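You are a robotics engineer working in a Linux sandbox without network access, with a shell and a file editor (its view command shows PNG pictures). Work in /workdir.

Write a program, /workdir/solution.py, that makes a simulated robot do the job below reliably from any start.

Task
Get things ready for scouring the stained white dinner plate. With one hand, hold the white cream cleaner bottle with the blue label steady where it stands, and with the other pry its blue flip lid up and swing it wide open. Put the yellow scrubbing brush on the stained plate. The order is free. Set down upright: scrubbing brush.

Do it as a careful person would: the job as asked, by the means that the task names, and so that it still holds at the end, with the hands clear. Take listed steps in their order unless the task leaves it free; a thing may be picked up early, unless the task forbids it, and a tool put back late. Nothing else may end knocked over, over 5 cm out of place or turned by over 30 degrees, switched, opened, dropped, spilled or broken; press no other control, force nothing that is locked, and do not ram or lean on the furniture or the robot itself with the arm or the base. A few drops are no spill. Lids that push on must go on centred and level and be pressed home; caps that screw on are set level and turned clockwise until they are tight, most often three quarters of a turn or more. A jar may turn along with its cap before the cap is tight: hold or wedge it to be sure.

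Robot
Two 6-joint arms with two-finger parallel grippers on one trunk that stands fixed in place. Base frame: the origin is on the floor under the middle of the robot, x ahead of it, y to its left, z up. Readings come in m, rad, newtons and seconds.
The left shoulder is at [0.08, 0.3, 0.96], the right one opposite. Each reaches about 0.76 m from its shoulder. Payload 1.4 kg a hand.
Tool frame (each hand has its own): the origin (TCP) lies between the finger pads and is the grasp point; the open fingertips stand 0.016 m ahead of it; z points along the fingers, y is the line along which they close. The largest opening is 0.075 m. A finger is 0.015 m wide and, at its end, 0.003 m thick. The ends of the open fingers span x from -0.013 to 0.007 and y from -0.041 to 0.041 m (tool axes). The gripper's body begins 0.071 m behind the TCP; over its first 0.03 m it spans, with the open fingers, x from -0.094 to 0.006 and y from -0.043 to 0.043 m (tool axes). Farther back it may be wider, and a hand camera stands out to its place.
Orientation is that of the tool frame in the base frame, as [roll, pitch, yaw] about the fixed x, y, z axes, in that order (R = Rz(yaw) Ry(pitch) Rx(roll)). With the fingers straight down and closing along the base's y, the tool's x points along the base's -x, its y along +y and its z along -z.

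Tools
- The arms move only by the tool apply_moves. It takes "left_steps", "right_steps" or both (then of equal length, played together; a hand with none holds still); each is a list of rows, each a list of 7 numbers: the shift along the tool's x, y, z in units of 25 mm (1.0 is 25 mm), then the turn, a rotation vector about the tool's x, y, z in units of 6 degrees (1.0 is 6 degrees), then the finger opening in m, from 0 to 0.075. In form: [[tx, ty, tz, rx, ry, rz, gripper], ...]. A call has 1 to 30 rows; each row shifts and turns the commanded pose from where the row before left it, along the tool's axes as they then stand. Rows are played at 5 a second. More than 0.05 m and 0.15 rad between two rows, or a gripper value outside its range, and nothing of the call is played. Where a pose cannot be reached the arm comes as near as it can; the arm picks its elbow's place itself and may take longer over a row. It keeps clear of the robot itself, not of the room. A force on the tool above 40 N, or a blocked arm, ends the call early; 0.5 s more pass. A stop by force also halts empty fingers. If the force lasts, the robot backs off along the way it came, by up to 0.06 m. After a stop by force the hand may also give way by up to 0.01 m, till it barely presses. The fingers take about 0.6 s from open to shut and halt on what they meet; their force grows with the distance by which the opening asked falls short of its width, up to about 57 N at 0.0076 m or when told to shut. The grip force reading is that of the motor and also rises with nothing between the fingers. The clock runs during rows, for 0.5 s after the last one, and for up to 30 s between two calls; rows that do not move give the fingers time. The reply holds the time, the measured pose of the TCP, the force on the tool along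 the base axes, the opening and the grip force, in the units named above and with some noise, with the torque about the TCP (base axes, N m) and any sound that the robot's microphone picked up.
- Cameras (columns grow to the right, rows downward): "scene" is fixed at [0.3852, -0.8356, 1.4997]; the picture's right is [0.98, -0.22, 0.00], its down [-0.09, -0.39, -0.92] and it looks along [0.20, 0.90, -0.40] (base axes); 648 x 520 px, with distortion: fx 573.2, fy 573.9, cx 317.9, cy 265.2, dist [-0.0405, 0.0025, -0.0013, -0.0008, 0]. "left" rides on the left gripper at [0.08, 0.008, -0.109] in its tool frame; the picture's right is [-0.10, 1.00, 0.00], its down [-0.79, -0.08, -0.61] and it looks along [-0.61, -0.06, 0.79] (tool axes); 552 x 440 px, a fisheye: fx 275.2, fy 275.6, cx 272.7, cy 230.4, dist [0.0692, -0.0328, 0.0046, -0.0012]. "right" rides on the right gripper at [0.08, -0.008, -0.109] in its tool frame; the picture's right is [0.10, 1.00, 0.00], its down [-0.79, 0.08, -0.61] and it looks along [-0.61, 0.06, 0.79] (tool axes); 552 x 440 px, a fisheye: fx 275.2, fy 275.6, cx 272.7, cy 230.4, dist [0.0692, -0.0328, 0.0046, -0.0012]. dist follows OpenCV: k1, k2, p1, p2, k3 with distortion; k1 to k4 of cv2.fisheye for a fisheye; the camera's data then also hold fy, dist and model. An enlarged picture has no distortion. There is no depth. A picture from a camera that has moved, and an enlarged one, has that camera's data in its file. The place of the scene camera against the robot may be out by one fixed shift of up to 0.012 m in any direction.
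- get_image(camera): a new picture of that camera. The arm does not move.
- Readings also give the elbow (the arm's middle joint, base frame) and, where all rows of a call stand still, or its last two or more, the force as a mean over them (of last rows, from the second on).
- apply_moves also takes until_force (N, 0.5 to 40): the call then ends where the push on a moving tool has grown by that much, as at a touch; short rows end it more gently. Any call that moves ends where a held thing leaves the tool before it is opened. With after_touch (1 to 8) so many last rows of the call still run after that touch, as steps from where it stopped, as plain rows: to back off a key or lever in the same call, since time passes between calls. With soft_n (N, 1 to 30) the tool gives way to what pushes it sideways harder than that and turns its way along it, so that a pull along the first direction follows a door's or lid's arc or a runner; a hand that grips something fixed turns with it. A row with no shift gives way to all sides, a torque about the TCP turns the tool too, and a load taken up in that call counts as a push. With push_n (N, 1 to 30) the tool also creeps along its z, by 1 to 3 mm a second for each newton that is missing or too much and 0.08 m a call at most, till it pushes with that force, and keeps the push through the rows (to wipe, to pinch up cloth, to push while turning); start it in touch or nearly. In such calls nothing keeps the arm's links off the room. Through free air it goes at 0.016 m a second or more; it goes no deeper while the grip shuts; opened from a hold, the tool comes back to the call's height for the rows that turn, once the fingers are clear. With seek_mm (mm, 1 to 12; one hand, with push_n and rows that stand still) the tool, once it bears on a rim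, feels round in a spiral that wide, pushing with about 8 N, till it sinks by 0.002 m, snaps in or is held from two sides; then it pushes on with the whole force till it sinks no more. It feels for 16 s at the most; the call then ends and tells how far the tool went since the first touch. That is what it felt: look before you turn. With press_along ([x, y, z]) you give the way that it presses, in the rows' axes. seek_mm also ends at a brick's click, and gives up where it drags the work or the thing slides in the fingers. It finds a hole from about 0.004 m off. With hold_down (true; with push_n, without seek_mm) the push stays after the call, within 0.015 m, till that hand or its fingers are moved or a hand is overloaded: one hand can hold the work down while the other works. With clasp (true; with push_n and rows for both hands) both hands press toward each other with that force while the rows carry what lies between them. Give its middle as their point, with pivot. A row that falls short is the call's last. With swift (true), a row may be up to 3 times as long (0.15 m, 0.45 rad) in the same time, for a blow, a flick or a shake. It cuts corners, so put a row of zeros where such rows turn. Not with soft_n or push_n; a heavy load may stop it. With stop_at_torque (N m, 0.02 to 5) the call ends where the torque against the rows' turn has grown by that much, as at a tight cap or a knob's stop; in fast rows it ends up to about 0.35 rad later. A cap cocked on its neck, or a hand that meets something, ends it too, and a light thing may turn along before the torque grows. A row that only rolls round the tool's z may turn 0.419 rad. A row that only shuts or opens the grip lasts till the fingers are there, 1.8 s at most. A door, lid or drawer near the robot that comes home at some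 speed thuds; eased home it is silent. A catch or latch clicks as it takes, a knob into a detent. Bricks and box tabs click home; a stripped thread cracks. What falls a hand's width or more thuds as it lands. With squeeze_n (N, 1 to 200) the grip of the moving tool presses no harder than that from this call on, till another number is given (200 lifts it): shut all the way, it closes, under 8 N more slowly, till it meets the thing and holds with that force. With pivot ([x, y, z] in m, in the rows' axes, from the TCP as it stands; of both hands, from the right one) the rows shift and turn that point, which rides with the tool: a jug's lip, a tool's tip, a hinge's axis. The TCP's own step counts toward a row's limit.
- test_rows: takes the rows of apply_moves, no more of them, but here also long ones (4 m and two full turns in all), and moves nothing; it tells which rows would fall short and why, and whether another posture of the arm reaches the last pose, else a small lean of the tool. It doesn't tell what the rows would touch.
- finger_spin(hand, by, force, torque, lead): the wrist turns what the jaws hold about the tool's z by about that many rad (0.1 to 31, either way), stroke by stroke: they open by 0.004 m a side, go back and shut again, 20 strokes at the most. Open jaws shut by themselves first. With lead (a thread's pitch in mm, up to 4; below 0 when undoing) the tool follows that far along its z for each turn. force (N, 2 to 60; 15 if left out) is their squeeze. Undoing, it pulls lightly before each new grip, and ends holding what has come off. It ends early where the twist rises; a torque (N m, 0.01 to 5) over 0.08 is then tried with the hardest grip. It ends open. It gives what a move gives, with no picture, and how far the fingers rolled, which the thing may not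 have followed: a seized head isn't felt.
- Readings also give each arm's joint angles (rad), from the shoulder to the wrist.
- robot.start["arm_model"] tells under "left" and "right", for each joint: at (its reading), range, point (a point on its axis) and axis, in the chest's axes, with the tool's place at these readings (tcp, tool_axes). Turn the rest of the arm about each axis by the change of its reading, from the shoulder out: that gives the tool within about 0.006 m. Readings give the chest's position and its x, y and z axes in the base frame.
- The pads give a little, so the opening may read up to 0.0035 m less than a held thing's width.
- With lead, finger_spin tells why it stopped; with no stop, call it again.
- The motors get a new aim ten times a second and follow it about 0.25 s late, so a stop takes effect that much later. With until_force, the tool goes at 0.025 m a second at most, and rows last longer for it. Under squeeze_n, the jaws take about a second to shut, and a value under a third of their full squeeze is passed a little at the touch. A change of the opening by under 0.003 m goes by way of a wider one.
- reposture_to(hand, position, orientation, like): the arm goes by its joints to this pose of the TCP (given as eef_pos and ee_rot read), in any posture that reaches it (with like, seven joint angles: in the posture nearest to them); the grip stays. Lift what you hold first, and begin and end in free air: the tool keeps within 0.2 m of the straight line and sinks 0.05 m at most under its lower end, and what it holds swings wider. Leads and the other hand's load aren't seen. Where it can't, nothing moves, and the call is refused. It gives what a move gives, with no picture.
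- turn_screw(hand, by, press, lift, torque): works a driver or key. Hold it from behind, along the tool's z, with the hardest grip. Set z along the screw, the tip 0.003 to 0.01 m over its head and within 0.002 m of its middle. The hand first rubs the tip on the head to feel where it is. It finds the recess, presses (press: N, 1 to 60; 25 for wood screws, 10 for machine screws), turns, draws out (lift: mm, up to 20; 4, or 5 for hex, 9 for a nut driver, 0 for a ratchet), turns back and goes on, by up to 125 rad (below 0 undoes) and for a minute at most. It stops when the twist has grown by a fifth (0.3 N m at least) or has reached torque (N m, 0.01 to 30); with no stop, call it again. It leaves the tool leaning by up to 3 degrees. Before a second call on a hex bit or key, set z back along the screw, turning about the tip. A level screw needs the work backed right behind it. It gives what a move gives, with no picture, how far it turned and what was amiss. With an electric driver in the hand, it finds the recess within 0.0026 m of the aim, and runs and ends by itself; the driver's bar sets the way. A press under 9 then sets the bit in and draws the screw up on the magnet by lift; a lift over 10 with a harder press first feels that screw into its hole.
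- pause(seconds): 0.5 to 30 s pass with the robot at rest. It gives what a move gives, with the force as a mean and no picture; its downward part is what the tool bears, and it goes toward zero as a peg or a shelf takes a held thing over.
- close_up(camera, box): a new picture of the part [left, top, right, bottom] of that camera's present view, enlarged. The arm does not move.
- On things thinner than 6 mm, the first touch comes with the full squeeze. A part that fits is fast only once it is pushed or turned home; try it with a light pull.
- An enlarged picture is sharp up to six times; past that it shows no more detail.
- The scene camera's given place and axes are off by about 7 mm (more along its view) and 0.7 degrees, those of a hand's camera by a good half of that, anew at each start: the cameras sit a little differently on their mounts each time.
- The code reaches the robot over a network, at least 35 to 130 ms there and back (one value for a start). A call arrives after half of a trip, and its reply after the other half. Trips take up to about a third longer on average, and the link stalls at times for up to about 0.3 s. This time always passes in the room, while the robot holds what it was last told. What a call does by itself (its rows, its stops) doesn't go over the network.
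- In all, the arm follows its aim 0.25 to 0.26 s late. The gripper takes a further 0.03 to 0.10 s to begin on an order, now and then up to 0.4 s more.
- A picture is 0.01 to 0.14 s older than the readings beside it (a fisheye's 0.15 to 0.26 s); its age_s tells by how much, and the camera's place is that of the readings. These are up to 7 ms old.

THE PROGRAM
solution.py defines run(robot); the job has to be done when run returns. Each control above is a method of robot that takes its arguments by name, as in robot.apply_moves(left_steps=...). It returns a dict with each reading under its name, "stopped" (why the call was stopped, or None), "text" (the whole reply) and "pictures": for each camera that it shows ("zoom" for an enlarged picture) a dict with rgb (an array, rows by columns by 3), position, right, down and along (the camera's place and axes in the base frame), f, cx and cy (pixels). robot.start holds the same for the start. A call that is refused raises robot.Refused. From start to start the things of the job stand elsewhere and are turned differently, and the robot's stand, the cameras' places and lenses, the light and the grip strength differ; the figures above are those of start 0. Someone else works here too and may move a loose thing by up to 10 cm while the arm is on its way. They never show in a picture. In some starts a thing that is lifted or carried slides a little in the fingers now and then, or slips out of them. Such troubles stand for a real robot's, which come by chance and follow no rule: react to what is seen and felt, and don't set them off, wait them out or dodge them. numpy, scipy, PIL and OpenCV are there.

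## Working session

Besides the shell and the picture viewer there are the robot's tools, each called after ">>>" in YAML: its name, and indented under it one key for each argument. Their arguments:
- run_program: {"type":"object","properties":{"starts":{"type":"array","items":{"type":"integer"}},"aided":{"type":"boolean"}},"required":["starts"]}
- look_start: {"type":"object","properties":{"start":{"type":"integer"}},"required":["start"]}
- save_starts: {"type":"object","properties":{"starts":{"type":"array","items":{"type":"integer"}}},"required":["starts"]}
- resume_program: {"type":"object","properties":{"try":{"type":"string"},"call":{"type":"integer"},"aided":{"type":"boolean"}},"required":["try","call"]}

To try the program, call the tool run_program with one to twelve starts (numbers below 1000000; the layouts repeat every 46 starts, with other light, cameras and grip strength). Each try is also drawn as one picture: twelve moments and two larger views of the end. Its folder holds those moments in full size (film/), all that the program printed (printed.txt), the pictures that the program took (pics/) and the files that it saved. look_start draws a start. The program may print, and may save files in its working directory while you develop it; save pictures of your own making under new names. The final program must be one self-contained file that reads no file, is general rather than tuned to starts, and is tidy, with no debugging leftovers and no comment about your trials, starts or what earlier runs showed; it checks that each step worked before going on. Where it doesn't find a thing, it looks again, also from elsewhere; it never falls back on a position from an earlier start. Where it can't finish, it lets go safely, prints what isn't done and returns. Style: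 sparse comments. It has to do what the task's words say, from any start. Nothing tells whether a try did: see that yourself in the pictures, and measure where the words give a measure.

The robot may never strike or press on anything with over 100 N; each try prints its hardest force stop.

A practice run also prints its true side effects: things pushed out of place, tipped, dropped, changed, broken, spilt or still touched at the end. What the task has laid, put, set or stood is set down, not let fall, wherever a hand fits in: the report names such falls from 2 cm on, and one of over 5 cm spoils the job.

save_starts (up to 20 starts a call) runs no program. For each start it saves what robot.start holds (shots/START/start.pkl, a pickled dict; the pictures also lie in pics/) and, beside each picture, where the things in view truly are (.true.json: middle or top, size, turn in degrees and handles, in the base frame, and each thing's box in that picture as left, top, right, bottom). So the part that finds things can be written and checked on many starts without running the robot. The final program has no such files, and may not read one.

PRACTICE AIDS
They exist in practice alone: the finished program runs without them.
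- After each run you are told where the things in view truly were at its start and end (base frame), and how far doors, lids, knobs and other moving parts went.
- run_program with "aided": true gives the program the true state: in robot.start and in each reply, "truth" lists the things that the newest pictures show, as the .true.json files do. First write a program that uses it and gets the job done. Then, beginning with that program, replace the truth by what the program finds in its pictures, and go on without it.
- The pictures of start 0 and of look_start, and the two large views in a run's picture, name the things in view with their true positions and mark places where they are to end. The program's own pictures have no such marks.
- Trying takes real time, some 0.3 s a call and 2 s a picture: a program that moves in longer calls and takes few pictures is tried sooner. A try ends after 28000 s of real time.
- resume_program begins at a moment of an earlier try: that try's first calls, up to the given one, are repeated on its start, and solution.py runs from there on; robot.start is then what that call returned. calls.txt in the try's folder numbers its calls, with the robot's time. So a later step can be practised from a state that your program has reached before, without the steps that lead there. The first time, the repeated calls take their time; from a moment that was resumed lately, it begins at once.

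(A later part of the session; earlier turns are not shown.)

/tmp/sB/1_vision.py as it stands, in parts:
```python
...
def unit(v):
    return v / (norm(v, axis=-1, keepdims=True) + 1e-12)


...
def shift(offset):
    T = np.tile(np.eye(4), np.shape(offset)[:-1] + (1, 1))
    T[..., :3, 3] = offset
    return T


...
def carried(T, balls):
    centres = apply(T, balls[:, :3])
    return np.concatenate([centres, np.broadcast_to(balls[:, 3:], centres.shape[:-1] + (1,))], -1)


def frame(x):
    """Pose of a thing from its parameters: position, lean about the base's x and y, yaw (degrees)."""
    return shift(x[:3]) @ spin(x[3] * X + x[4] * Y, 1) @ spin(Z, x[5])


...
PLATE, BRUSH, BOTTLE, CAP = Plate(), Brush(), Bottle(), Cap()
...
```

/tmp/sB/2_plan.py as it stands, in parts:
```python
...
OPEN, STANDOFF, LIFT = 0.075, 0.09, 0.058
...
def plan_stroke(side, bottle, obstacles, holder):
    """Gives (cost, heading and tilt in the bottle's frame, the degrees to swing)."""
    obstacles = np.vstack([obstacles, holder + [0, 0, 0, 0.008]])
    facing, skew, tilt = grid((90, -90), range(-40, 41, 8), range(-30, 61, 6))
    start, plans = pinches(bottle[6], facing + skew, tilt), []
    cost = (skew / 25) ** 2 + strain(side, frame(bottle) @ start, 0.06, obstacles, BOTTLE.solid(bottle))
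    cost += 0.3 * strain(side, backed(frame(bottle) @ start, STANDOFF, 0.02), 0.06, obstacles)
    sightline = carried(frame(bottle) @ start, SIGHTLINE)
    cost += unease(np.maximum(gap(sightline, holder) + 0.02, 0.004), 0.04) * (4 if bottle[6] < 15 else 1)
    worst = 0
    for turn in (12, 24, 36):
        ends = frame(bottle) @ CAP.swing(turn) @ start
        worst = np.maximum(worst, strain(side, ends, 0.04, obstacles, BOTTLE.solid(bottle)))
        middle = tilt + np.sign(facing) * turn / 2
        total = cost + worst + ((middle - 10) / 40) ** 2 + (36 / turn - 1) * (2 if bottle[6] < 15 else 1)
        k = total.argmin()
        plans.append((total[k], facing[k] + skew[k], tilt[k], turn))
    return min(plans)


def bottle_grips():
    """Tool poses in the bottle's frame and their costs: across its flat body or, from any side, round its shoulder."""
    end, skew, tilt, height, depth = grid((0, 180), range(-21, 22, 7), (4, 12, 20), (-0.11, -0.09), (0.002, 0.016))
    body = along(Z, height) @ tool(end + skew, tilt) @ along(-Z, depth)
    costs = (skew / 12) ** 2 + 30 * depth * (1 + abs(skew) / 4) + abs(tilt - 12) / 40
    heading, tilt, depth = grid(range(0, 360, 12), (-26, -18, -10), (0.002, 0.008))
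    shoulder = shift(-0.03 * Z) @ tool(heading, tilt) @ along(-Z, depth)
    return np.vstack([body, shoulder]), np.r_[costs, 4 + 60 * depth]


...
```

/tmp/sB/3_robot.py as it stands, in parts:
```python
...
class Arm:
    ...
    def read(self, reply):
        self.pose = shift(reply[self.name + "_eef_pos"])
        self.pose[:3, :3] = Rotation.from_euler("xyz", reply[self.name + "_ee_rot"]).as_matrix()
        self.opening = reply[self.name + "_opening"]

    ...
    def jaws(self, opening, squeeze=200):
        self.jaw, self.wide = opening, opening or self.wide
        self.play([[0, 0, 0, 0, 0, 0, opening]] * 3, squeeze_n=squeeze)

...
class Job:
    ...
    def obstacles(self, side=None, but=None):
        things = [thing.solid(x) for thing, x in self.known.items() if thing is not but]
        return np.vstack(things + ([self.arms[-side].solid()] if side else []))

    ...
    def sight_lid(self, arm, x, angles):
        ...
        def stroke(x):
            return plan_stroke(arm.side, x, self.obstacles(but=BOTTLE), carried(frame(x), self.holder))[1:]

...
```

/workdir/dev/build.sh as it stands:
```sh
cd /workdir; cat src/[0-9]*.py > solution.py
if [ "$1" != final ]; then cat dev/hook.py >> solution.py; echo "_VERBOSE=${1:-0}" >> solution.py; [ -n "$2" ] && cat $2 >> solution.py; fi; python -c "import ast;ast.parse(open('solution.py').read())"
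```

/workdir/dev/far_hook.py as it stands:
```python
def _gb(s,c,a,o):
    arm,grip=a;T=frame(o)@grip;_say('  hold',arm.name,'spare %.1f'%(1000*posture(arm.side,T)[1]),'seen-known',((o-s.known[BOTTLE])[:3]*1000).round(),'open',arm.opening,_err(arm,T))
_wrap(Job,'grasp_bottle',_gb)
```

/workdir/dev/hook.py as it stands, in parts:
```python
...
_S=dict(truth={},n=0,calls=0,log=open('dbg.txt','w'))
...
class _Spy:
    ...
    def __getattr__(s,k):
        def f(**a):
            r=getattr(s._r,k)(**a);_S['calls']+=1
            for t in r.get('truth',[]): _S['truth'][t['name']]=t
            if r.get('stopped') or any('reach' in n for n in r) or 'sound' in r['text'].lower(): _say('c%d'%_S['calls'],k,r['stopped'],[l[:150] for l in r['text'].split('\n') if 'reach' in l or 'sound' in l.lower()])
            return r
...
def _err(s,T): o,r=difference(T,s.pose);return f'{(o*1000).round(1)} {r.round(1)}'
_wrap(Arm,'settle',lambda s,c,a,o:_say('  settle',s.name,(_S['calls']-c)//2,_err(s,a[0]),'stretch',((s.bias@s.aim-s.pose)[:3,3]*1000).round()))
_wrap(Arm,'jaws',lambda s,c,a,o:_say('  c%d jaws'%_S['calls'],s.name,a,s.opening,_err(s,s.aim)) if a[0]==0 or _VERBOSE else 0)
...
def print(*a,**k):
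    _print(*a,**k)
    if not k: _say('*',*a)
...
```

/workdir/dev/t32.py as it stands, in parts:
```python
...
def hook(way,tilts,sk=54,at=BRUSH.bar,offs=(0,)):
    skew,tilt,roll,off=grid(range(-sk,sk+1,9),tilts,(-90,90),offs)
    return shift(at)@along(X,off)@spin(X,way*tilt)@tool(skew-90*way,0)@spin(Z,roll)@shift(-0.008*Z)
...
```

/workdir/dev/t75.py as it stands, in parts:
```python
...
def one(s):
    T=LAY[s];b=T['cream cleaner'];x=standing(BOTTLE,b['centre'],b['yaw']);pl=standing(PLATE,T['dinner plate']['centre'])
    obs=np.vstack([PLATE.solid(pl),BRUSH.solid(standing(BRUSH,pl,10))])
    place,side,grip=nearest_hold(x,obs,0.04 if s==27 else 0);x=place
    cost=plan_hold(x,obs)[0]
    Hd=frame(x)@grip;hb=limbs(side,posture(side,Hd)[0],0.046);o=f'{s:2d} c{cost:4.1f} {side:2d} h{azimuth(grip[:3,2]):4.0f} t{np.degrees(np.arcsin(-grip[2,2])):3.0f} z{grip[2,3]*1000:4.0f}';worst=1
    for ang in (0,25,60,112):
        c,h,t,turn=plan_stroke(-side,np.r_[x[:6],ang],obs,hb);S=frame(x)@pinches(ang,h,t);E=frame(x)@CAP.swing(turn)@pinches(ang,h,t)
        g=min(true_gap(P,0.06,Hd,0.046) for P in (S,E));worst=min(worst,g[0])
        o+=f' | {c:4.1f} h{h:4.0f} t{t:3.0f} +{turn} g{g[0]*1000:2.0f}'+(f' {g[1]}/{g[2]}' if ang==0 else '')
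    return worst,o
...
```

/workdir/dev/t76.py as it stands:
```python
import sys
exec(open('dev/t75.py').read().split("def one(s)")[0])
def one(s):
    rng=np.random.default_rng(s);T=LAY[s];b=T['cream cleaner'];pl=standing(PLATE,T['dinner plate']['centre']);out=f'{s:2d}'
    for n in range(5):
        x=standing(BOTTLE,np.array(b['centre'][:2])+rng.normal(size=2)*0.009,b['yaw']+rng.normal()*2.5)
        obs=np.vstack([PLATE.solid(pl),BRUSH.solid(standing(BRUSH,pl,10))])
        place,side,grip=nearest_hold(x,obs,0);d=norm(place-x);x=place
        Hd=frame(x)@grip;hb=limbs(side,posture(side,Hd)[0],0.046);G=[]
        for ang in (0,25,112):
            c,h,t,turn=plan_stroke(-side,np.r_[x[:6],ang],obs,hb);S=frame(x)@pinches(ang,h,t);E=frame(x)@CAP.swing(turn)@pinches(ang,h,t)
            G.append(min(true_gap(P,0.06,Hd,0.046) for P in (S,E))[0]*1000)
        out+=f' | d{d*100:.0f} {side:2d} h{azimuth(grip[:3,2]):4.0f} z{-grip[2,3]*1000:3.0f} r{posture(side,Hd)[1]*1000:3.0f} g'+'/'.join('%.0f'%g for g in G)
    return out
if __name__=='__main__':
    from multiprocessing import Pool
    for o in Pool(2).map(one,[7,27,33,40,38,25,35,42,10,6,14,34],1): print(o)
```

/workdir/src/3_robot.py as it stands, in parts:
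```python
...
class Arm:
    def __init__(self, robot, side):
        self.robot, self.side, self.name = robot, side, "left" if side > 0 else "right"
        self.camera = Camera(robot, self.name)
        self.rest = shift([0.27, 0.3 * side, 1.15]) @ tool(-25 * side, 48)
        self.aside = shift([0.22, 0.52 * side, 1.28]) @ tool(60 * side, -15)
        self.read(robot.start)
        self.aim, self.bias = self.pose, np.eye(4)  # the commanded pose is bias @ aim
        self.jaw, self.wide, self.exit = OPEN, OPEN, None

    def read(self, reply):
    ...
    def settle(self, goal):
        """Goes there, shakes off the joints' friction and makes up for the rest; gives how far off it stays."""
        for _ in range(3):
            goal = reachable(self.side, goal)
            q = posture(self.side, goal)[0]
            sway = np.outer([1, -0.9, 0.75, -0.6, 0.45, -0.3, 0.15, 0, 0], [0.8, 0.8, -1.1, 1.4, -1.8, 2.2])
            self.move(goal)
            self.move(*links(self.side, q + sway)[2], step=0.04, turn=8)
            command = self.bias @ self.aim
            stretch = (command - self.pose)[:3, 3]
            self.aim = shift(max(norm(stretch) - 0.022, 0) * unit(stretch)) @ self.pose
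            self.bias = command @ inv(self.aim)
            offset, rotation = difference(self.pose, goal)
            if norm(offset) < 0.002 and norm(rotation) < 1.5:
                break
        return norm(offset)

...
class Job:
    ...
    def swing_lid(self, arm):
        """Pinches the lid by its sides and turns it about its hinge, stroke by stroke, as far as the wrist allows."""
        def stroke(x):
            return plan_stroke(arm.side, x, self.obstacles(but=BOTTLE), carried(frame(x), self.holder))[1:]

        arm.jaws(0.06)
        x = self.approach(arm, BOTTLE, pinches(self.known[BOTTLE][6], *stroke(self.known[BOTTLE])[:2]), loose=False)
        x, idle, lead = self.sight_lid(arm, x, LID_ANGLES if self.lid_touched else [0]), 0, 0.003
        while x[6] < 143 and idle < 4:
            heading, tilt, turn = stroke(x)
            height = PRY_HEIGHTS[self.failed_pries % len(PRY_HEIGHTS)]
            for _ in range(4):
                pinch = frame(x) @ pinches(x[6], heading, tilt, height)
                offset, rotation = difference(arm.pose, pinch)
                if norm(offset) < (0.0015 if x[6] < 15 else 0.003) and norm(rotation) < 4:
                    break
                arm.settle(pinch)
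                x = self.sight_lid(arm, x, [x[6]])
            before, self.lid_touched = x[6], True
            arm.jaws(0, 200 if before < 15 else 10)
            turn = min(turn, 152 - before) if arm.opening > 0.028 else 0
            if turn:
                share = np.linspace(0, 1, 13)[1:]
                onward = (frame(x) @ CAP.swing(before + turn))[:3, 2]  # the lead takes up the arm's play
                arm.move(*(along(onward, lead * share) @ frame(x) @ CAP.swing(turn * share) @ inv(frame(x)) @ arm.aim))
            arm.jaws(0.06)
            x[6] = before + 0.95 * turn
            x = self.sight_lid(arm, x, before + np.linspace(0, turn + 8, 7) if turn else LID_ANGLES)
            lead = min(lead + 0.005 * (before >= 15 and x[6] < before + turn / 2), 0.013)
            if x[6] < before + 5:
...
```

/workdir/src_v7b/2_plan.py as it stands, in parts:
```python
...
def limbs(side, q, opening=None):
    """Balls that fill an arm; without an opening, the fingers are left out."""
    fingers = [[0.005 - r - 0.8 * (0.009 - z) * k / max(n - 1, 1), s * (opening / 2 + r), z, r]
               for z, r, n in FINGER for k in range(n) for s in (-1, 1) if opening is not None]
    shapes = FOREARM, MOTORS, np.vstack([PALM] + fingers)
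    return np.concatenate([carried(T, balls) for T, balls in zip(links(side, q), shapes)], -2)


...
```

```bash
cd /workdir; python - <<'E'
import sys;sys.dont_write_bytecode=True
sys.path.insert(0,'dev');from ed import *
sub(P,'0.005 - r - 0.8 * (0.009 - z) * k / max(n - 1, 1)','0.005 - r - (0.009 - z) * k / max(n - 1, 1)')
s=open('dev/t76.py').read()
s=s.replace("Hd=frame(x)@grip;","Hd=shift(0.008*Z*(grip[2,3]>-0.06))@frame(x)@grip;").replace("z{-grip[2,3]*1000:3.0f}","t{np.degrees(np.arcsin(-grip[2,2])):3.0f}").replace("[7,27,33,40,38,25,35,42,10,6,14,34]","[7,27,33,40,38,25]").replace("G=[]","G=[];o=''").replace("            G.append(","            o=o or f' {h:.0f},{t:.0f}'\n            G.append(").replace("for g in G)","for g in G)+o")
open('dev/t77.py','w').write(s)
E
python dev/t77.py src; echo
rm -rf /tmp/sC; cp -r src /tmp/sC; sed -i 's/(-26, -18, -10), (0.002, 0.008)/(-34, -26, -18, -10), (0.002, 0.008)/' /tmp/sC/2_plan.py; python dev/t77.py /tmp/sC; echo
rm -rf /tmp/sD; cp -r /tmp/sC /tmp/sD; sed -i 's/range(-40, 41, 8), range(-30, 61, 6)/range(-48, 49, 8), range(-30, 61, 6)/' /tmp/sD/2_plan.py; python dev/t77.py /tmp/sD
```

```text
 7 | d0 -1 h 120 t-26 r 10 g2/6/11 50,24 | d0  1 h  -7 t 12 r131 g23/21/7 106,-24 | d0 -1 h 108 t-26 r 34 g1/8/18 50,18 | d0 -1 h 108 t-26 r 39 g1/8/18 50,18 | d0 -1 h 108 t-26 r 41 g1/8/18 50,18
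27 | d6 -1 h 108 t-26 r 16 g4/11/18 66,24 | d5 -1 h 120 t-26 r 16 g2/6/18 50,24 | d5 -1 h 108 t-26 r 14 g4/11/18 66,24 | d4 -1 h 120 t-26 r 17 g1/6/18 50,18 | d3 -1 h 108 t-26 r 12 g4/11/18 66,24
33 | d0 -1 h  96 t-26 r 13 g5/10/25 58,24 | d0 -1 h  96 t-26 r 20 g5/10/25 58,24 | d1 -1 h  96 t-26 r 14 g3/10/24 58,36 | d0 -1 h  96 t-26 r 22 g5/10/25 58,24 | d0 -1 h  96 t-26 r 16 g5/10/25 58,24
40 | d0 -1 h 120 t-26 r 24 g2/6/25 50,24 | d0 -1 h 120 t-26 r 12 g2/6/18 50,24 | d0 -1 h 108 t-26 r  9 g4/11/26 66,24 | d0 -1 h 120 t-26 r 10 g2/6/25 50,24 | d0 -1 h 120 t-26 r 11 g2/6/18 50,24
38 | d1 -1 h  48 t-26 r  7 g7/11/19 -50,24 | d1 -1 h  36 t-26 r 10 g5/9/18 -66,12 | d0 -1 h  48 t-26 r 10 g7/11/19 -50,24 | d2 -1 h  36 t-26 r 12 g5/9/18 -58,18 | d0 -1 h  48 t-26 r 14 g7/11/19 -50,24
25 | d0 -1 h -21 t  4 r  5 g17/21/20 -90,30 | d0 -1 h -21 t  4 r 14 g17/17/14 -106,36 | d0 -1 h -48 t-26 r 13 g4/5/6 -130,30 | d1 -1 h -36 t-26 r 13 g2/7/7 -130,24 | d0 -1 h -36 t-26 r 10 g5/7/7 -122,30

 7 | d0 -1 h 120 t-26 r 10 g2/6/11 50,24 | d0  1 h  -7 t 12 r131 g23/21/7 106,-24 | d0 -1 h 108 t-26 r 34 g1/8/18 50,18 | d0 -1 h 108 t-26 r 39 g1/8/18 50,18 | d0 -1 h 108 t-26 r 41 g1/8/18 50,18
27 | d6 -1 h 108 t-26 r 16 g4/11/18 66,24 | d5 -1 h 120 t-26 r 16 g2/6/18 50,24 | d5 -1 h 108 t-26 r 14 g4/11/18 66,24 | d4 -1 h 120 t-26 r 17 g1/6/18 50,18 | d3 -1 h 108 t-26 r 12 g4/11/18 66,24
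33 | d0 -1 h  96 t-26 r 13 g5/10/25 58,24 | d0 -1 h  96 t-34 r 10 g6/12/25 58,30 | d1 -1 h  96 t-26 r 14 g3/10/24 58,36 | d0 -1 h  96 t-34 r 12 g6/12/25 58,30 | d0 -1 h  96 t-26 r 16 g5/10/25 58,24
40 | d0 -1 h 120 t-26 r 24 g2/6/25 50,24 | d0 -1 h 120 t-26 r 12 g2/6/18 50,24 | d0 -1 h 108 t-26 r  9 g4/11/26 66,24 | d0 -1 h 120 t-26 r 10 g2/6/25 50,24 | d0 -1 h 120 t-26 r 11 g2/6/18 50,24
38 | d1 -1 h  48 t-26 r  7 g7/11/19 -50,24 | d1 -1 h  36 t-26 r 10 g5/9/18 -66,12 | d0 -1 h  48 t-26 r 10 g7/11/19 -50,24 | d2 -1 h  36 t-26 r 12 g5/9/18 -58,18 | d0 -1 h  48 t-26 r 14 g7/11/19 -50,24
25 | d0 -1 h -21 t  4 r  5 g17/21/20 -90,30 | d0 -1 h -21 t  4 r 14 g17/17/14 -106,36 | d0 -1 h -48 t-26 r 13 g4/5/6 -130,30 | d1 -1 h -36 t-26 r 13 g2/7/7 -130,24 | d0 -1 h -36 t-26 r 10 g5/7/7 -122,30

 7 | d0 -1 h 108 t-26 r 38 g1/7/18 42,18 | d0  1 h  -7 t 12 r131 g23/21/7 106,-24 | d0 -1 h 108 t-26 r 34 g1/7/18 42,18 | d0 -1 h 108 t-26 r 39 g1/7/18 42,18 | d0 -1 h 108 t-26 r 41 g1/7/18 42,18
27 | d6 -1 h 108 t-26 r 16 g1/11/18 42,18 | d5 -1 h 120 t-26 r 16 g4/6/18 42,30 | d5 -1 h 108 t-26 r 14 g1/11/18 42,18 | d4 -1 h 120 t-26 r 17 g4/6/18 42,30 | d3 -1 h 108 t-26 r 12 g1/11/18 42,18
33 | d0 -1 h  96 t-26 r 13 g5/10/25 58,24 | d0 -1 h  96 t-34 r 10 g6/12/25 58,30 | d0 -1 h  84 t-26 r 20 g4/10/24 42,24 | d0 -1 h  96 t-34 r 12 g6/12/25 58,30 | d0 -1 h  96 t-26 r 16 g5/10/25 58,24
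40 | d0 -1 h 120 t-26 r 24 g4/6/25 42,30 | d0 -1 h 120 t-26 r 12 g4/6/18 42,30 | d0 -1 h 108 t-26 r  9 g4/11/26 66,24 | d0 -1 h 108 t-26 r 19 g4/11/25 66,24 | d0 -1 h 120 t-26 r 11 g4/6/18 42,30
38 | d1 -1 h  48 t-26 r  7 g7/11/19 -50,24 | d1 -1 h  36 t-26 r 10 g5/9/18 -66,12 | d0 -1 h  48 t-26 r 10 g7/11/19 -50,24 | d2 -1 h  36 t-26 r 12 g5/9/18 -58,18 | d0 -1 h  48 t-26 r 14 g7/11/19 -50,24
25 | d0 -1 h -21 t  4 r  5 g17/21/20 -90,30 | d0 -1 h -21 t  4 r 14 g17/17/14 -106,36 | d0 -1 h -48 t-26 r 13 g4/5/6 -130,30 | d1 -1 h -36 t-26 r 13 g2/7/7 -130,24 | d0 -1 h -36 t-26 r 10 g5/7/7 -122,30
```

```bash
cd /workdir; python - <<'E'
import sys;sys.dont_write_bytecode=True
sys.path.insert(0,'dev');from ed import *
sub(R,'''            self.aim = shift(max(norm(stretch) - 0.022, 0) * unit(stretch)) @ self.pose
            self.bias = command @ inv(self.aim)
''','''            excess = stretch - np.clip(stretch, -0.009, [0.009, 0.009, 0.024])  # more than friction and sag explain
            self.aim, self.touching = shift(excess) @ self.pose, excess.any()
            self.bias = command @ inv(self.aim)
''')
sub(R,'''        self.jaw, self.wide, self.exit = OPEN, OPEN, None
''','''        self.jaw, self.wide, self.exit, self.touching = OPEN, OPEN, None, False
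''')
sub(R,'''        def stroke(x):
            return plan_stroke(arm.side, x, self.obstacles(but=BOTTLE), carried(frame(x), self.holder))[1:]

        arm.jaws(0.06)
''','''        def stroke(x):
            holder = carried(frame(x), self.holder) + [0, 0, 0, berth]
            return plan_stroke(arm.side, x, self.obstacles(but=BOTTLE), holder)[1:]

        berth = 0.0
        arm.jaws(0.06)
''')
sub(R,'''                x = self.sight_lid(arm, x, [x[6]])
            before''','''                x = self.sight_lid(arm, x, [x[6]])
                if arm.touching and berth < 0.01:
                    berth += 0.004
                    heading, tilt, turn = stroke(x)
            before''')
sub('dev/hook.py',"""'stretch',((s.bias@s.aim-s.pose)[:3,3]*1000).round()))""","""'stretch',((s.bias@s.aim-s.pose)[:3,3]*1000).round(),'F',_S.get(s.name),'TOUCH' if s.touching else ''))""")
sub('dev/hook.py',"""            for t in r.get('truth',[])""","""            for n in('left','right'): _S[n]=r.get(n+'_contact_force',_S.get(n))
            for t in r.get('truth',[])""")
E
bash dev/build.sh 0 dev/far_hook.py; python -c "
for l in (7,27,33,35,40,42,25,38,14,6,10,34): print(l,[s for s in range(1300,1400) if s%46==l])"
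```

```text
7 [1341, 1387]
27 [1315, 1361]
33 [1321, 1367]
35 [1323, 1369]
40 [1328, 1374]
42 [1330, 1376]
25 [1313, 1359]
38 [1326, 1372]
14 [1302, 1348, 1394]
6 [1340, 1386]
10 [1344, 1390]
34 [1322, 1368]
```

>>> run_program:
  starts: [1341,1315,1321,1323,1328,1330,1313,1326,1302,1340,1185,1085]
  aided: true

```text
start 1341: the program ran to its end; ended at 616 s after 416 calls; force stops 0; side effects: none; picture: runs/070_start1341/film.png
truly, at the start (base frame, m): cream cleaner middle [0.62, 0.137, 1.003], turned -43.0 degrees; cream cleaner flip lid middle [0.62, 0.137, 1.11], turned to -0.0 degrees (shut 0.0, open 150.0); scrubbing brush middle [0.565, -0.057, 0.942], turned -62.0 degrees; dinner plate middle [0.805, -0.113, 0.912], turned -2.0 degrees; dishwasher power button middle [0.445, 0.23, 0.771], slid to -0.0 (shut 0.0, open 0.002); dishwasher program dial middle [0.436, 0.17, 0.777], turned to 0.0 degrees (shut 0.0, open 240.0); dishwasher start button middle [0.445, -0.11, 0.771], slid to -0.0 (shut 0.0, open 0.002); middle cupboard drawer middle [0.656, -0.436, 0.771], slid to 0.0 (shut 0.0, open 0.473)
truly, at the end (base frame, m): cream cleaner middle [0.619, 0.133, 1.003], turned -47.0 degrees; cream cleaner flip lid middle [0.648, 0.161, 1.114], turned to 150.0 degrees (shut 0.0, open 150.0); scrubbing brush middle [0.803, -0.116, 0.948], turned 0.0 degrees; dinner plate middle [0.805, -0.113, 0.912], turned -2.0 degrees; dishwasher power button middle [0.445, 0.23, 0.771], slid to -0.0 (shut 0.0, open 0.002); dishwasher program dial middle [0.436, 0.17, 0.777], turned to 0.0 degrees (shut 0.0, open 240.0)
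truly, parts that move: cream cleaner flip lid turns from 0 (shut) to 150 (open) degrees: -0 at the start, -0 to 150 on the way, 150 at the end; dishwasher power button slides from 0 (shut) to 2 (open) mm: -0 at the start, -0 to -0 on the way, -0 at the end; dishwasher program dial turns from 0 (shut) to 240 (open) degrees: 0 at the start, 0 to 0 on the way, 0 at the end; dishwasher start button slides from 0 (shut) to 2 (open) mm: -0 at the start, -0 to -0 on the way, -0 at the end; middle cupboard drawer slides from 0 (shut) to 473 (open) mm: 0 at the start, 0 to 0 on the way, 0 at the end
the right hand does not see the brush where it was

start 1315: the program ran to its end; ended at 714 s after 435 calls; force stops 0; side effects: none; picture: runs/070_start1315/film.png
truly, at the start (base frame, m): cream cleaner middle [0.632, 0.268, 1.003], turned -62.0 degrees; cream cleaner flip lid middle [0.632, 0.268, 1.11], turned to -0.0 degrees (shut 0.0, open 150.0); scrubbing brush middle [0.573, -0.041, 0.942], turned -93.0 degrees; dinner plate middle [0.803, -0.082, 0.912], turned 86.0 degrees; dishwasher power button middle [0.445, 0.23, 0.771], slid to -0.0 (shut 0.0, open 0.002); dishwasher program dial middle [0.436, 0.17, 0.777], turned to 0.0 degrees (shut 0.0, open 240.0); dishwasher start button middle [0.445, -0.11, 0.771], slid to -0.0 (shut 0.0, open 0.002); middle cupboard drawer middle [0.656, -0.436, 0.771], slid to 0.0 (shut 0.0, open 0.473)
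truly, at the end (base frame, m): cream cleaner middle [0.626, 0.262, 1.003], turned -63.0 degrees; cream cleaner flip lid middle [0.661, 0.279, 1.115], turned to 146.6 degrees (shut 0.0, open 150.0); scrubbing brush middle [0.797, -0.082, 0.948], turned -166.0 degrees; dinner plate middle [0.803, -0.082, 0.912], turned 86.0 degrees; dishwasher power button middle [0.445, 0.23, 0.771], slid to -0.0 (shut 0.0, open 0.002); dishwasher program dial middle [0.436, 0.17, 0.777], turned to 0.0 degrees (shut 0.0, open 240.0)
truly, parts that move: cream cleaner flip lid turns from 0 (shut) to 150 (open) degrees: -0 at the start, -0 to 146.6 on the way, 146.6 at the end; dishwasher power button slides from 0 (shut) to 2 (open) mm: -0 at the start, -0 to -0 on the way, -0 at the end; dishwasher program dial turns from 0 (shut) to 240 (open) degrees: 0 at the start, 0 to 0 on the way, 0 at the end; dishwasher start button slides from 0 (shut) to 2 (open) mm: -0 at the start, -0 to -0 on the way, -0 at the end; middle cupboard drawer slides from 0 (shut) to 473 (open) mm: 0 at the start, 0 to 0 on the way, 0 at the end; pull nozzle slides from 0 (shut) to 4 (open) mm: -0 at the start, -0 to -0 on the way, -0 at the end
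the bottle is too far for the right hand
the bottle is too far for the right hand

start 1321: the program ran to its end; ended at 330 s after 223 calls; force stops 0; side effects: none; picture: runs/070_start1321/film.png
truly, at the start (base frame, m): cream cleaner middle [0.526, 0.284, 1.003], turned -25.0 degrees; cream cleaner flip lid middle [0.526, 0.284, 1.11], turned to -0.0 degrees (shut 0.0, open 150.0); scrubbing brush middle [0.506, -0.146, 0.942], turned 130.0 degrees; dinner plate middle [0.752, -0.087, 0.912], turned 87.0 degrees; dishwasher power button middle [0.395, 0.28, 0.771], slid to -0.0 (shut 0.0, open 0.002); dishwasher program dial middle [0.386, 0.22, 0.777], turned to 0.0 degrees (shut 0.0, open 240.0); dishwasher start button middle [0.395, -0.06, 0.771], slid to -0.0 (shut 0.0, open 0.002); middle cupboard drawer middle [0.606, -0.386, 0.771], slid to 0.0 (shut 0.0, open 0.473); teaspoon middle [0.65, -0.55, 0.907], turned -90.0 degrees
truly, at the end (base frame, m): cream cleaner middle [0.528, 0.285, 1.003], turned -26.0 degrees; cream cleaner flip lid middle [0.545, 0.32, 1.115], turned to 144.2 degrees (shut 0.0, open 150.0); scrubbing brush middle [0.752, -0.081, 0.948], turned -163.0 degrees; dinner plate middle [0.754, -0.086, 0.912], turned 87.0 degrees; dishwasher program dial middle [0.386, 0.22, 0.777], turned to 0.0 degrees (shut 0.0, open 240.0)
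truly, parts that move: cream cleaner flip lid turns from 0 (shut) to 150 (open) degrees: -0 at the start, -0 to 144.2 on the way, 144.2 at the end; dishwasher power button slides from 0 (shut) to 2 (open) mm: -0 at the start, -0 to -0 on the way, -0 at the end; dishwasher program dial turns from 0 (shut) to 240 (open) degrees: 0 at the start, 0 to 0 on the way, 0 at the end; dishwasher start button slides from 0 (shut) to 2 (open) mm: -0 at the start, -0 to -0 on the way, -0 at the end; middle cupboard drawer slides from 0 (shut) to 473 (open) mm: 0 at the start, 0 to 0 on the way, 0 at the end; pull nozzle slides from 0 (shut) to 4 (open) mm: -0 at the start, -0 to -0 on the way, -0 at the end

start 1323: the program ran to its end; ended at 399 s after 267 calls; force stops 0; side effects: none; picture: runs/070_start1323/film.png
truly, at the start (base frame, m): cream cleaner middle [0.616, -0.005, 1.003], turned -10.0 degrees; cream cleaner flip lid middle [0.616, -0.005, 1.11], turned to -0.0 degrees (shut 0.0, open 150.0); scrubbing brush middle [0.49, -0.231, 0.942], turned -72.0 degrees; dinner plate middle [0.77, -0.293, 0.912], turned -90.0 degrees; dishwasher power button middle [0.395, 0.18, 0.771], slid to -0.0 (shut 0.0, open 0.002); dishwasher start button middle [0.395, -0.16, 0.771], slid to -0.0 (shut 0.0, open 0.002); dishwasher program dial middle [0.386, 0.12, 0.777], turned to 0.0 degrees (shut 0.0, open 240.0); middle cupboard drawer middle [0.606, -0.486, 0.771], slid to 0.0 (shut 0.0, open 0.473)
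truly, at the end (base frame, m): cream cleaner middle [0.617, -0.001, 1.003], turned -6.0 degrees; cream cleaner flip lid middle [0.621, 0.038, 1.114], turned to 147.4 degrees (shut 0.0, open 150.0); scrubbing brush middle [0.767, -0.287, 0.948], turned 2.0 degrees; dinner plate middle [0.77, -0.293, 0.912], turned -90.0 degrees; dishwasher start button middle [0.395, -0.16, 0.771], slid to -0.0 (shut 0.0, open 0.002); dishwasher program dial middle [0.386, 0.12, 0.777], turned to 0.0 degrees (shut 0.0, open 240.0)
truly, parts that move: cream cleaner flip lid turns from 0 (shut) to 150 (open) degrees: -0 at the start, -0 to 147.4 on the way, 147.4 at the end; dishwasher power button slides from 0 (shut) to 2 (open) mm: -0 at the start, -0 to -0 on the way, -0 at the end; dishwasher start button slides from 0 (shut) to 2 (open) mm: -0 at the start, -0 to -0 on the way, -0 at the end; dishwasher program dial turns from 0 (shut) to 240 (open) degrees: 0 at the start, 0 to 0 on the way, 0 at the end; middle cupboard drawer slides from 0 (shut) to 473 (open) mm: 0 at the start, 0 to 0 on the way, 0 at the end

start 1328: the program ran to its end; ended at 274 s after 174 calls; force stops 0; side effects: none; picture: runs/070_start1328/film.png
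truly, at the start (base frame, m): cream cleaner middle [0.533, 0.294, 1.003], turned -53.0 degrees; cream cleaner flip lid middle [0.533, 0.294, 1.11], turned to -0.0 degrees (shut 0.0, open 150.0); scrubbing brush middle [0.532, 0.098, 0.942], turned -137.0 degrees; dinner plate middle [0.718, -0.17, 0.912], turned -179.0 degrees; dishwasher power button middle [0.395, 0.18, 0.771], slid to -0.0 (shut 0.0, open 0.002); dishwasher start button middle [0.395, -0.16, 0.771], slid to -0.0 (shut 0.0, open 0.002); dishwasher program dial middle [0.386, 0.12, 0.777], turned to 0.0 degrees (shut 0.0, open 240.0); middle cupboard drawer middle [0.606, -0.486, 0.771], slid to 0.0 (shut 0.0, open 0.473)
truly, at the end (base frame, m): cream cleaner middle [0.532, 0.295, 1.003], turned -55.0 degrees; cream cleaner flip lid middle [0.563, 0.317, 1.116], turned to 142.1 degrees (shut 0.0, open 150.0); scrubbing brush middle [0.715, -0.17, 0.948], turned -171.0 degrees; dinner plate middle [0.718, -0.17, 0.912], turned -179.0 degrees; dishwasher start button middle [0.395, -0.16, 0.771], slid to -0.0 (shut 0.0, open 0.002); dishwasher program dial middle [0.386, 0.12, 0.777], turned to 0.0 degrees (shut 0.0, open 240.0)
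truly, parts that move: cream cleaner flip lid turns from 0 (shut) to 150 (open) degrees: -0 at the start, -0 to 142.1 on the way, 142.1 at the end; dishwasher power button slides from 0 (shut) to 2 (open) mm: -0 at the start, -0 to -0 on the way, -0 at the end; dishwasher start button slides from 0 (shut) to 2 (open) mm: -0 at the start, -0 to -0 on the way, -0 at the end; dishwasher program dial turns from 0 (shut) to 240 (open) degrees: 0 at the start, 0 to 0 on the way, 0 at the end; middle cupboard drawer slides from 0 (shut) to 473 (open) mm: 0 at the start, 0 to 0 on the way, 0 at the end; pull nozzle slides from 0 (shut) to 4 (open) mm: -0 at the start, -0 to -0 on the way, -0 at the end

start 1330: the program ran to its end; ended at 338 s after 225 calls; force stops 0; side effects: none; picture: runs/070_start1330/film.png
truly, at the start (base frame, m): cream cleaner middle [0.64, -0.118, 1.003], turned -47.0 degrees; cream cleaner flip lid middle [0.64, -0.118, 1.11], turned to -0.0 degrees (shut 0.0, open 150.0); scrubbing brush middle [0.471, -0.336, 0.942], turned 32.0 degrees; dinner plate middle [0.622, -0.609, 0.912], turned -135.0 degrees; dishwasher program dial middle [0.464, -0.223, 0.777], turned to 0.0 degrees (shut 0.0, open 240.0); dishwasher start button middle [0.272, -0.428, 0.771], slid to -0.0 (shut 0.0, open 0.002); dishwasher power button middle [0.512, -0.187, 0.771], slid to -0.0 (shut 0.0, open 0.002)
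truly, at the end (base frame, m): cream cleaner middle [0.637, -0.123, 1.003], turned -47.0 degrees; cream cleaner flip lid middle [0.666, -0.097, 1.115], turned to 146.2 degrees (shut 0.0, open 150.0); scrubbing brush middle [0.625, -0.61, 0.948], turned -28.0 degrees; dinner plate middle [0.624, -0.61, 0.912], turned -135.0 degrees; dishwasher program dial middle [0.464, -0.223, 0.777], turned to 0.0 degrees (shut 0.0, open 240.0)
truly, parts that move: cream cleaner flip lid turns from 0 (shut) to 150 (open) degrees: -0 at the start, -0 to 146.2 on the way, 146.2 at the end; dishwasher program dial turns from 0 (shut) to 240 (open) degrees: 0 at the start, 0 to 0 on the way, 0 at the end; dishwasher start button slides from 0 (shut) to 2 (open) mm: -0 at the start, -0 to -0 on the way, -0 at the end; dishwasher power button slides from 0 (shut) to 2 (open) mm: -0 at the start, -0 to -0 on the way, -0 at the end; pull nozzle slides from 0 (shut) to 4 (open) mm: -0 at the start, -0 to -0 on the way, -0 at the end

start 1313: the program ran to its end; ended at 610 s after 378 calls; force stops 0; side effects: scrubbing brush tipped; picture: runs/070_start1313/film.png
truly, at the start (base frame, m): cream cleaner middle [0.621, 0.212, 1.003], turned 84.0 degrees; cream cleaner flip lid middle [0.621, 0.212, 1.11], turned to -0.0 degrees (shut 0.0, open 150.0); scrubbing brush middle [0.623, -0.103, 0.942], turned 89.0 degrees; dinner plate middle [0.82, -0.159, 0.912], turned -90.0 degrees; dishwasher start button middle [0.445, -0.26, 0.771], slid to -0.0 (shut 0.0, open 0.002); dishwasher power button middle [0.445, 0.08, 0.771], slid to -0.0 (shut 0.0, open 0.002); dishwasher program dial middle [0.436, 0.02, 0.777], turned to 0.0 degrees (shut 0.0, open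 240.0)
truly, at the end (base frame, m): cream cleaner middle [0.62, 0.21, 1.003], turned 83.0 degrees; cream cleaner flip lid middle [0.581, 0.215, 1.114], turned to 150.0 degrees (shut 0.0, open 150.0); scrubbing brush middle [0.848, -0.201, 0.94], turned -37.0 degrees; dinner plate middle [0.82, -0.159, 0.912], turned -90.0 degrees; dishwasher start button middle [0.445, -0.26, 0.771], slid to -0.0 (shut 0.0, open 0.002)
truly, parts that move: cream cleaner flip lid turns from 0 (shut) to 150 (open) degrees: -0 at the start, -0 to 150 on the way, 150 at the end; dishwasher start button slides from 0 (shut) to 2 (open) mm: -0 at the start, -0 to -0 on the way, -0 at the end; dishwasher power button slides from 0 (shut) to 2 (open) mm: -0 at the start, -0 to -0 on the way, -0 at the end; dishwasher program dial turns from 0 (shut) to 240 (open) degrees: 0 at the start, 0 to 0 on the way, 0 at the end; middle cupboard drawer slides from 0 (shut) to 473 (open) mm: 0 at the start, 0 to 0 on the way, 0 at the end; pull nozzle slides from 0 (shut) to 4 (open) mm: -0 at the start, -0 to -0 on the way, -0 at the end; plug ring turns from 0 (shut) to 100 (open) degrees: -0 at the start, -0 to -0 on the way, -0 at the end
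the brush has been moved
the brush or the plate is out of reach
the brush or the plate is out of reach
the brush has been moved
the brush has been moved
the fingers missed the brush
the brush or the plate is out of reach
Not done: the brush does not stand on the plate.

start 1326: the program ran to its end; ended at 398 s after 251 calls; force stops 0; side effects: none; picture: runs/070_start1326/film.png
truly, at the start (base frame, m): cream cleaner middle [0.627, 0.216, 1.003], turned 0.0 degrees; cream cleaner flip lid middle [0.627, 0.216, 1.11], turned to -0.0 degrees (shut 0.0, open 150.0); scrubbing brush middle [0.476, 0.078, 0.942], turned -124.0 degrees; dinner plate middle [0.752, 0.024, 0.912], turned 169.0 degrees; dishwasher power button middle [0.445, 0.28, 0.771], slid to -0.0 (shut 0.0, open 0.002); dishwasher program dial middle [0.436, 0.22, 0.777], turned to 0.0 degrees (shut 0.0, open 240.0); dishwasher start button middle [0.445, -0.06, 0.771], slid to -0.0 (shut 0.0, open 0.002); middle cupboard drawer middle [0.656, -0.386, 0.771], slid to 0.0 (shut 0.0, open 0.473)
truly, at the end (base frame, m): cream cleaner middle [0.626, 0.218, 1.003], turned 13.0 degrees; cream cleaner flip lid middle [0.617, 0.257, 1.114], turned to 149.1 degrees (shut 0.0, open 150.0); scrubbing brush middle [0.749, 0.023, 0.948], turned -21.0 degrees; dinner plate middle [0.752, 0.024, 0.912], turned 169.0 degrees; dishwasher program dial middle [0.436, 0.22, 0.777], turned to 0.0 degrees (shut 0.0, open 240.0)
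truly, parts that move: cream cleaner flip lid turns from 0 (shut) to 150 (open) degrees: -0 at the start, -0 to 149.1 on the way, 149.1 at the end; dishwasher power button slides from 0 (shut) to 2 (open) mm: -0 at the start, -0 to -0 on the way, -0 at the end; dishwasher program dial turns from 0 (shut) to 240 (open) degrees: 0 at the start, 0 to 0 on the way, 0 at the end; dishwasher start button slides from 0 (shut) to 2 (open) mm: -0 at the start, -0 to -0 on the way, -0 at the end; middle cupboard drawer slides from 0 (shut) to 473 (open) mm: 0 at the start, 0 to 0 on the way, 0 at the end; pull nozzle slides from 0 (shut) to 4 (open) mm: -0 at the start, -0 to -0 on the way, -0 at the end

start 1302: the program ran to its end; ended at 323 s after 214 calls; force stops 0; side effects: none; picture: runs/070_start1302/film.png
truly, at the start (base frame, m): cream cleaner middle [0.588, 0.196, 1.003], turned -145.0 degrees; cream cleaner flip lid middle [0.588, 0.196, 1.11], turned to -0.0 degrees (shut 0.0, open 150.0); scrubbing brush middle [0.514, -0.113, 0.942], turned 85.0 degrees; dinner plate middle [0.785, -0.166, 0.912], turned 94.0 degrees; dishwasher start button middle [0.495, -0.21, 0.771], slid to -0.0 (shut 0.0, open 0.002); dishwasher power button middle [0.495, 0.13, 0.771], slid to -0.0 (shut 0.0, open 0.002); dishwasher program dial middle [0.486, 0.07, 0.777], turned to 0.0 degrees (shut 0.0, open 240.0); middle cupboard drawer middle [0.706, -0.536, 0.771], slid to 0.0 (shut 0.0, open 0.473)
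truly, at the end (base frame, m): cream cleaner middle [0.586, 0.193, 1.003], turned -145.0 degrees; cream cleaner flip lid middle [0.609, 0.161, 1.114], turned to 150.0 degrees (shut 0.0, open 150.0); scrubbing brush middle [0.783, -0.167, 0.948], turned 12.0 degrees; dinner plate middle [0.785, -0.166, 0.912], turned 94.0 degrees; dishwasher start button middle [0.495, -0.21, 0.771], slid to -0.0 (shut 0.0, open 0.002)
truly, parts that move: cream cleaner flip lid turns from 0 (shut) to 150 (open) degrees: -0 at the start, -0 to 150 on the way, 150 at the end; dishwasher start button slides from 0 (shut) to 2 (open) mm: -0 at the start, -0 to -0 on the way, -0 at the end; dishwasher power button slides from 0 (shut) to 2 (open) mm: -0 at the start, -0 to -0 on the way, -0 at the end; dishwasher program dial turns from 0 (shut) to 240 (open) degrees: 0 at the start, 0 to 0 on the way, 0 at the end; middle cupboard drawer slides from 0 (shut) to 473 (open) mm: 0 at the start, 0 to 0 on the way, 0 at the end; pull nozzle slides from 0 (shut) to 4 (open) mm: -0 at the start, -0 to -0 on the way, -0 at the end

start 1340: the program ran to its end; ended at 344 s after 232 calls; force stops 0; side effects: none; picture: runs/070_start1340/film.png
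truly, at the start (base frame, m): cream cleaner middle [0.564, 0.151, 1.003], turned 169.0 degrees; cream cleaner flip lid middle [0.564, 0.151, 1.11], turned to -0.0 degrees (shut 0.0, open 150.0); scrubbing brush middle [0.467, 0.016, 0.942], turned -153.0 degrees; dinner plate middle [0.72, -0.085, 0.912], turned -90.0 degrees; dishwasher program dial middle [0.336, 0.32, 0.777], turned to 0.0 degrees (shut 0.0, open 240.0); dishwasher power button middle [0.345, 0.38, 0.771], slid to -0.0 (shut 0.0, open 0.002); dishwasher start button middle [0.345, 0.04, 0.771], slid to -0.0 (shut 0.0, open 0.002); teaspoon middle [0.6, -0.45, 0.907], turned -90.0 degrees; mug middle [0.6, -0.668, 0.947], turned -90.0 degrees
truly, at the end (base frame, m): cream cleaner middle [0.566, 0.146, 1.003], turned 166.0 degrees; cream cleaner flip lid middle [0.556, 0.108, 1.115], turned to 146.7 degrees (shut 0.0, open 150.0); scrubbing brush middle [0.715, -0.086, 0.948], turned -163.0 degrees; dinner plate middle [0.72, -0.085, 0.912], turned -90.0 degrees; dishwasher program dial middle [0.336, 0.32, 0.777], turned to 0.0 degrees (shut 0.0, open 240.0)
truly, parts that move: cream cleaner flip lid turns from 0 (shut) to 150 (open) degrees: -0 at the start, -0 to 146.7 on the way, 146.7 at the end; dishwasher program dial turns from 0 (shut) to 240 (open) degrees: 0 at the start, 0 to 0 on the way, 0 at the end; dishwasher power button slides from 0 (shut) to 2 (open) mm: -0 at the start, -0 to -0 on the way, -0 at the end; dishwasher start button slides from 0 (shut) to 2 (open) mm: -0 at the start, -0 to -0 on the way, -0 at the end

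start 1185: the program ran to its end; ended at 430 s after 289 calls; force stops 0; side effects: none; picture: runs/070_start1185/film.png
truly, at the start (base frame, m): cream cleaner middle [0.616, -0.005, 1.003], turned -10.0 degrees; cream cleaner flip lid middle [0.616, -0.005, 1.11], turned to -0.0 degrees (shut 0.0, open 150.0); scrubbing brush middle [0.49, -0.231, 0.942], turned -72.0 degrees; dinner plate middle [0.77, -0.293, 0.912], turned -90.0 degrees; dishwasher power button middle [0.395, 0.18, 0.771], slid to -0.0 (shut 0.0, open 0.002); dishwasher start button middle [0.395, -0.16, 0.771], slid to -0.0 (shut 0.0, open 0.002); dishwasher program dial middle [0.386, 0.12, 0.777], turned to 0.0 degrees (shut 0.0, open 240.0); middle cupboard drawer middle [0.606, -0.486, 0.771], slid to 0.0 (shut 0.0, open 0.473)
truly, at the end (base frame, m): cream cleaner middle [0.619, -0.004, 1.003], turned -5.0 degrees; cream cleaner flip lid middle [0.623, 0.035, 1.114], turned to 150.0 degrees (shut 0.0, open 150.0); scrubbing brush middle [0.766, -0.289, 0.948], turned 2.0 degrees; dinner plate middle [0.769, -0.293, 0.912], turned -90.0 degrees; dishwasher start button middle [0.395, -0.16, 0.771], slid to -0.0 (shut 0.0, open 0.002); dishwasher program dial middle [0.386, 0.12, 0.777], turned to 0.0 degrees (shut 0.0, open 240.0)
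truly, parts that move: cream cleaner flip lid turns from 0 (shut) to 150 (open) degrees: -0 at the start, -0 to 150 on the way, 150 at the end; dishwasher power button slides from 0 (shut) to 2 (open) mm: -0 at the start, -0 to -0 on the way, -0 at the end; dishwasher start button slides from 0 (shut) to 2 (open) mm: -0 at the start, -0 to -0 on the way, -0 at the end; dishwasher program dial turns from 0 (shut) to 240 (open) degrees: 0 at the start, 0 to 0 on the way, 0 at the end; middle cupboard drawer slides from 0 (shut) to 473 (open) mm: 0 at the start, 0 to 0 on the way, 0 at the end

start 1085: the program ran to its end; ended at 564 s after 369 calls; force stops 0; side effects: none; picture: runs/070_start1085/film.png
truly, at the start (base frame, m): cream cleaner middle [0.632, 0.268, 1.003], turned -62.0 degrees; cream cleaner flip lid middle [0.632, 0.268, 1.11], turned to -0.0 degrees (shut 0.0, open 150.0); scrubbing brush middle [0.573, -0.041, 0.942], turned -93.0 degrees; dinner plate middle [0.803, -0.082, 0.912], turned 86.0 degrees; dishwasher power button middle [0.445, 0.23, 0.771], slid to -0.0 (shut 0.0, open 0.002); dishwasher program dial middle [0.436, 0.17, 0.777], turned to 0.0 degrees (shut 0.0, open 240.0); dishwasher start button middle [0.445, -0.11, 0.771], slid to -0.0 (shut 0.0, open 0.002); middle cupboard drawer middle [0.656, -0.436, 0.771], slid to 0.0 (shut 0.0, open 0.473)
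truly, at the end (base frame, m): cream cleaner middle [0.627, 0.262, 1.003], turned -62.0 degrees; cream cleaner flip lid middle [0.662, 0.28, 1.114], turned to 147.6 degrees (shut 0.0, open 150.0); scrubbing brush middle [0.8, -0.087, 0.948], turned -162.0 degrees; dinner plate middle [0.803, -0.082, 0.912], turned 86.0 degrees; dishwasher program dial middle [0.436, 0.17, 0.777], turned to 0.0 degrees (shut 0.0, open 240.0)
truly, parts that move: cream cleaner flip lid turns from 0 (shut) to 150 (open) degrees: -0 at the start, -0 to 147.6 on the way, 147.6 at the end; dishwasher power button slides from 0 (shut) to 2 (open) mm: -0 at the start, -0 to -0 on the way, -0 at the end; dishwasher program dial turns from 0 (shut) to 240 (open) degrees: 0 at the start, 0 to 0 on the way, 0 at the end; dishwasher start button slides from 0 (shut) to 2 (open) mm: -0 at the start, -0 to -0 on the way, -0 at the end; middle cupboard drawer slides from 0 (shut) to 473 (open) mm: 0 at the start, 0 to 0 on the way, 0 at the end; pull nozzle slides from 0 (shut) to 4 (open) mm: -0 at the start, -0 to -0 on the way, -0 at the end
the bottle is too far for the right hand
```

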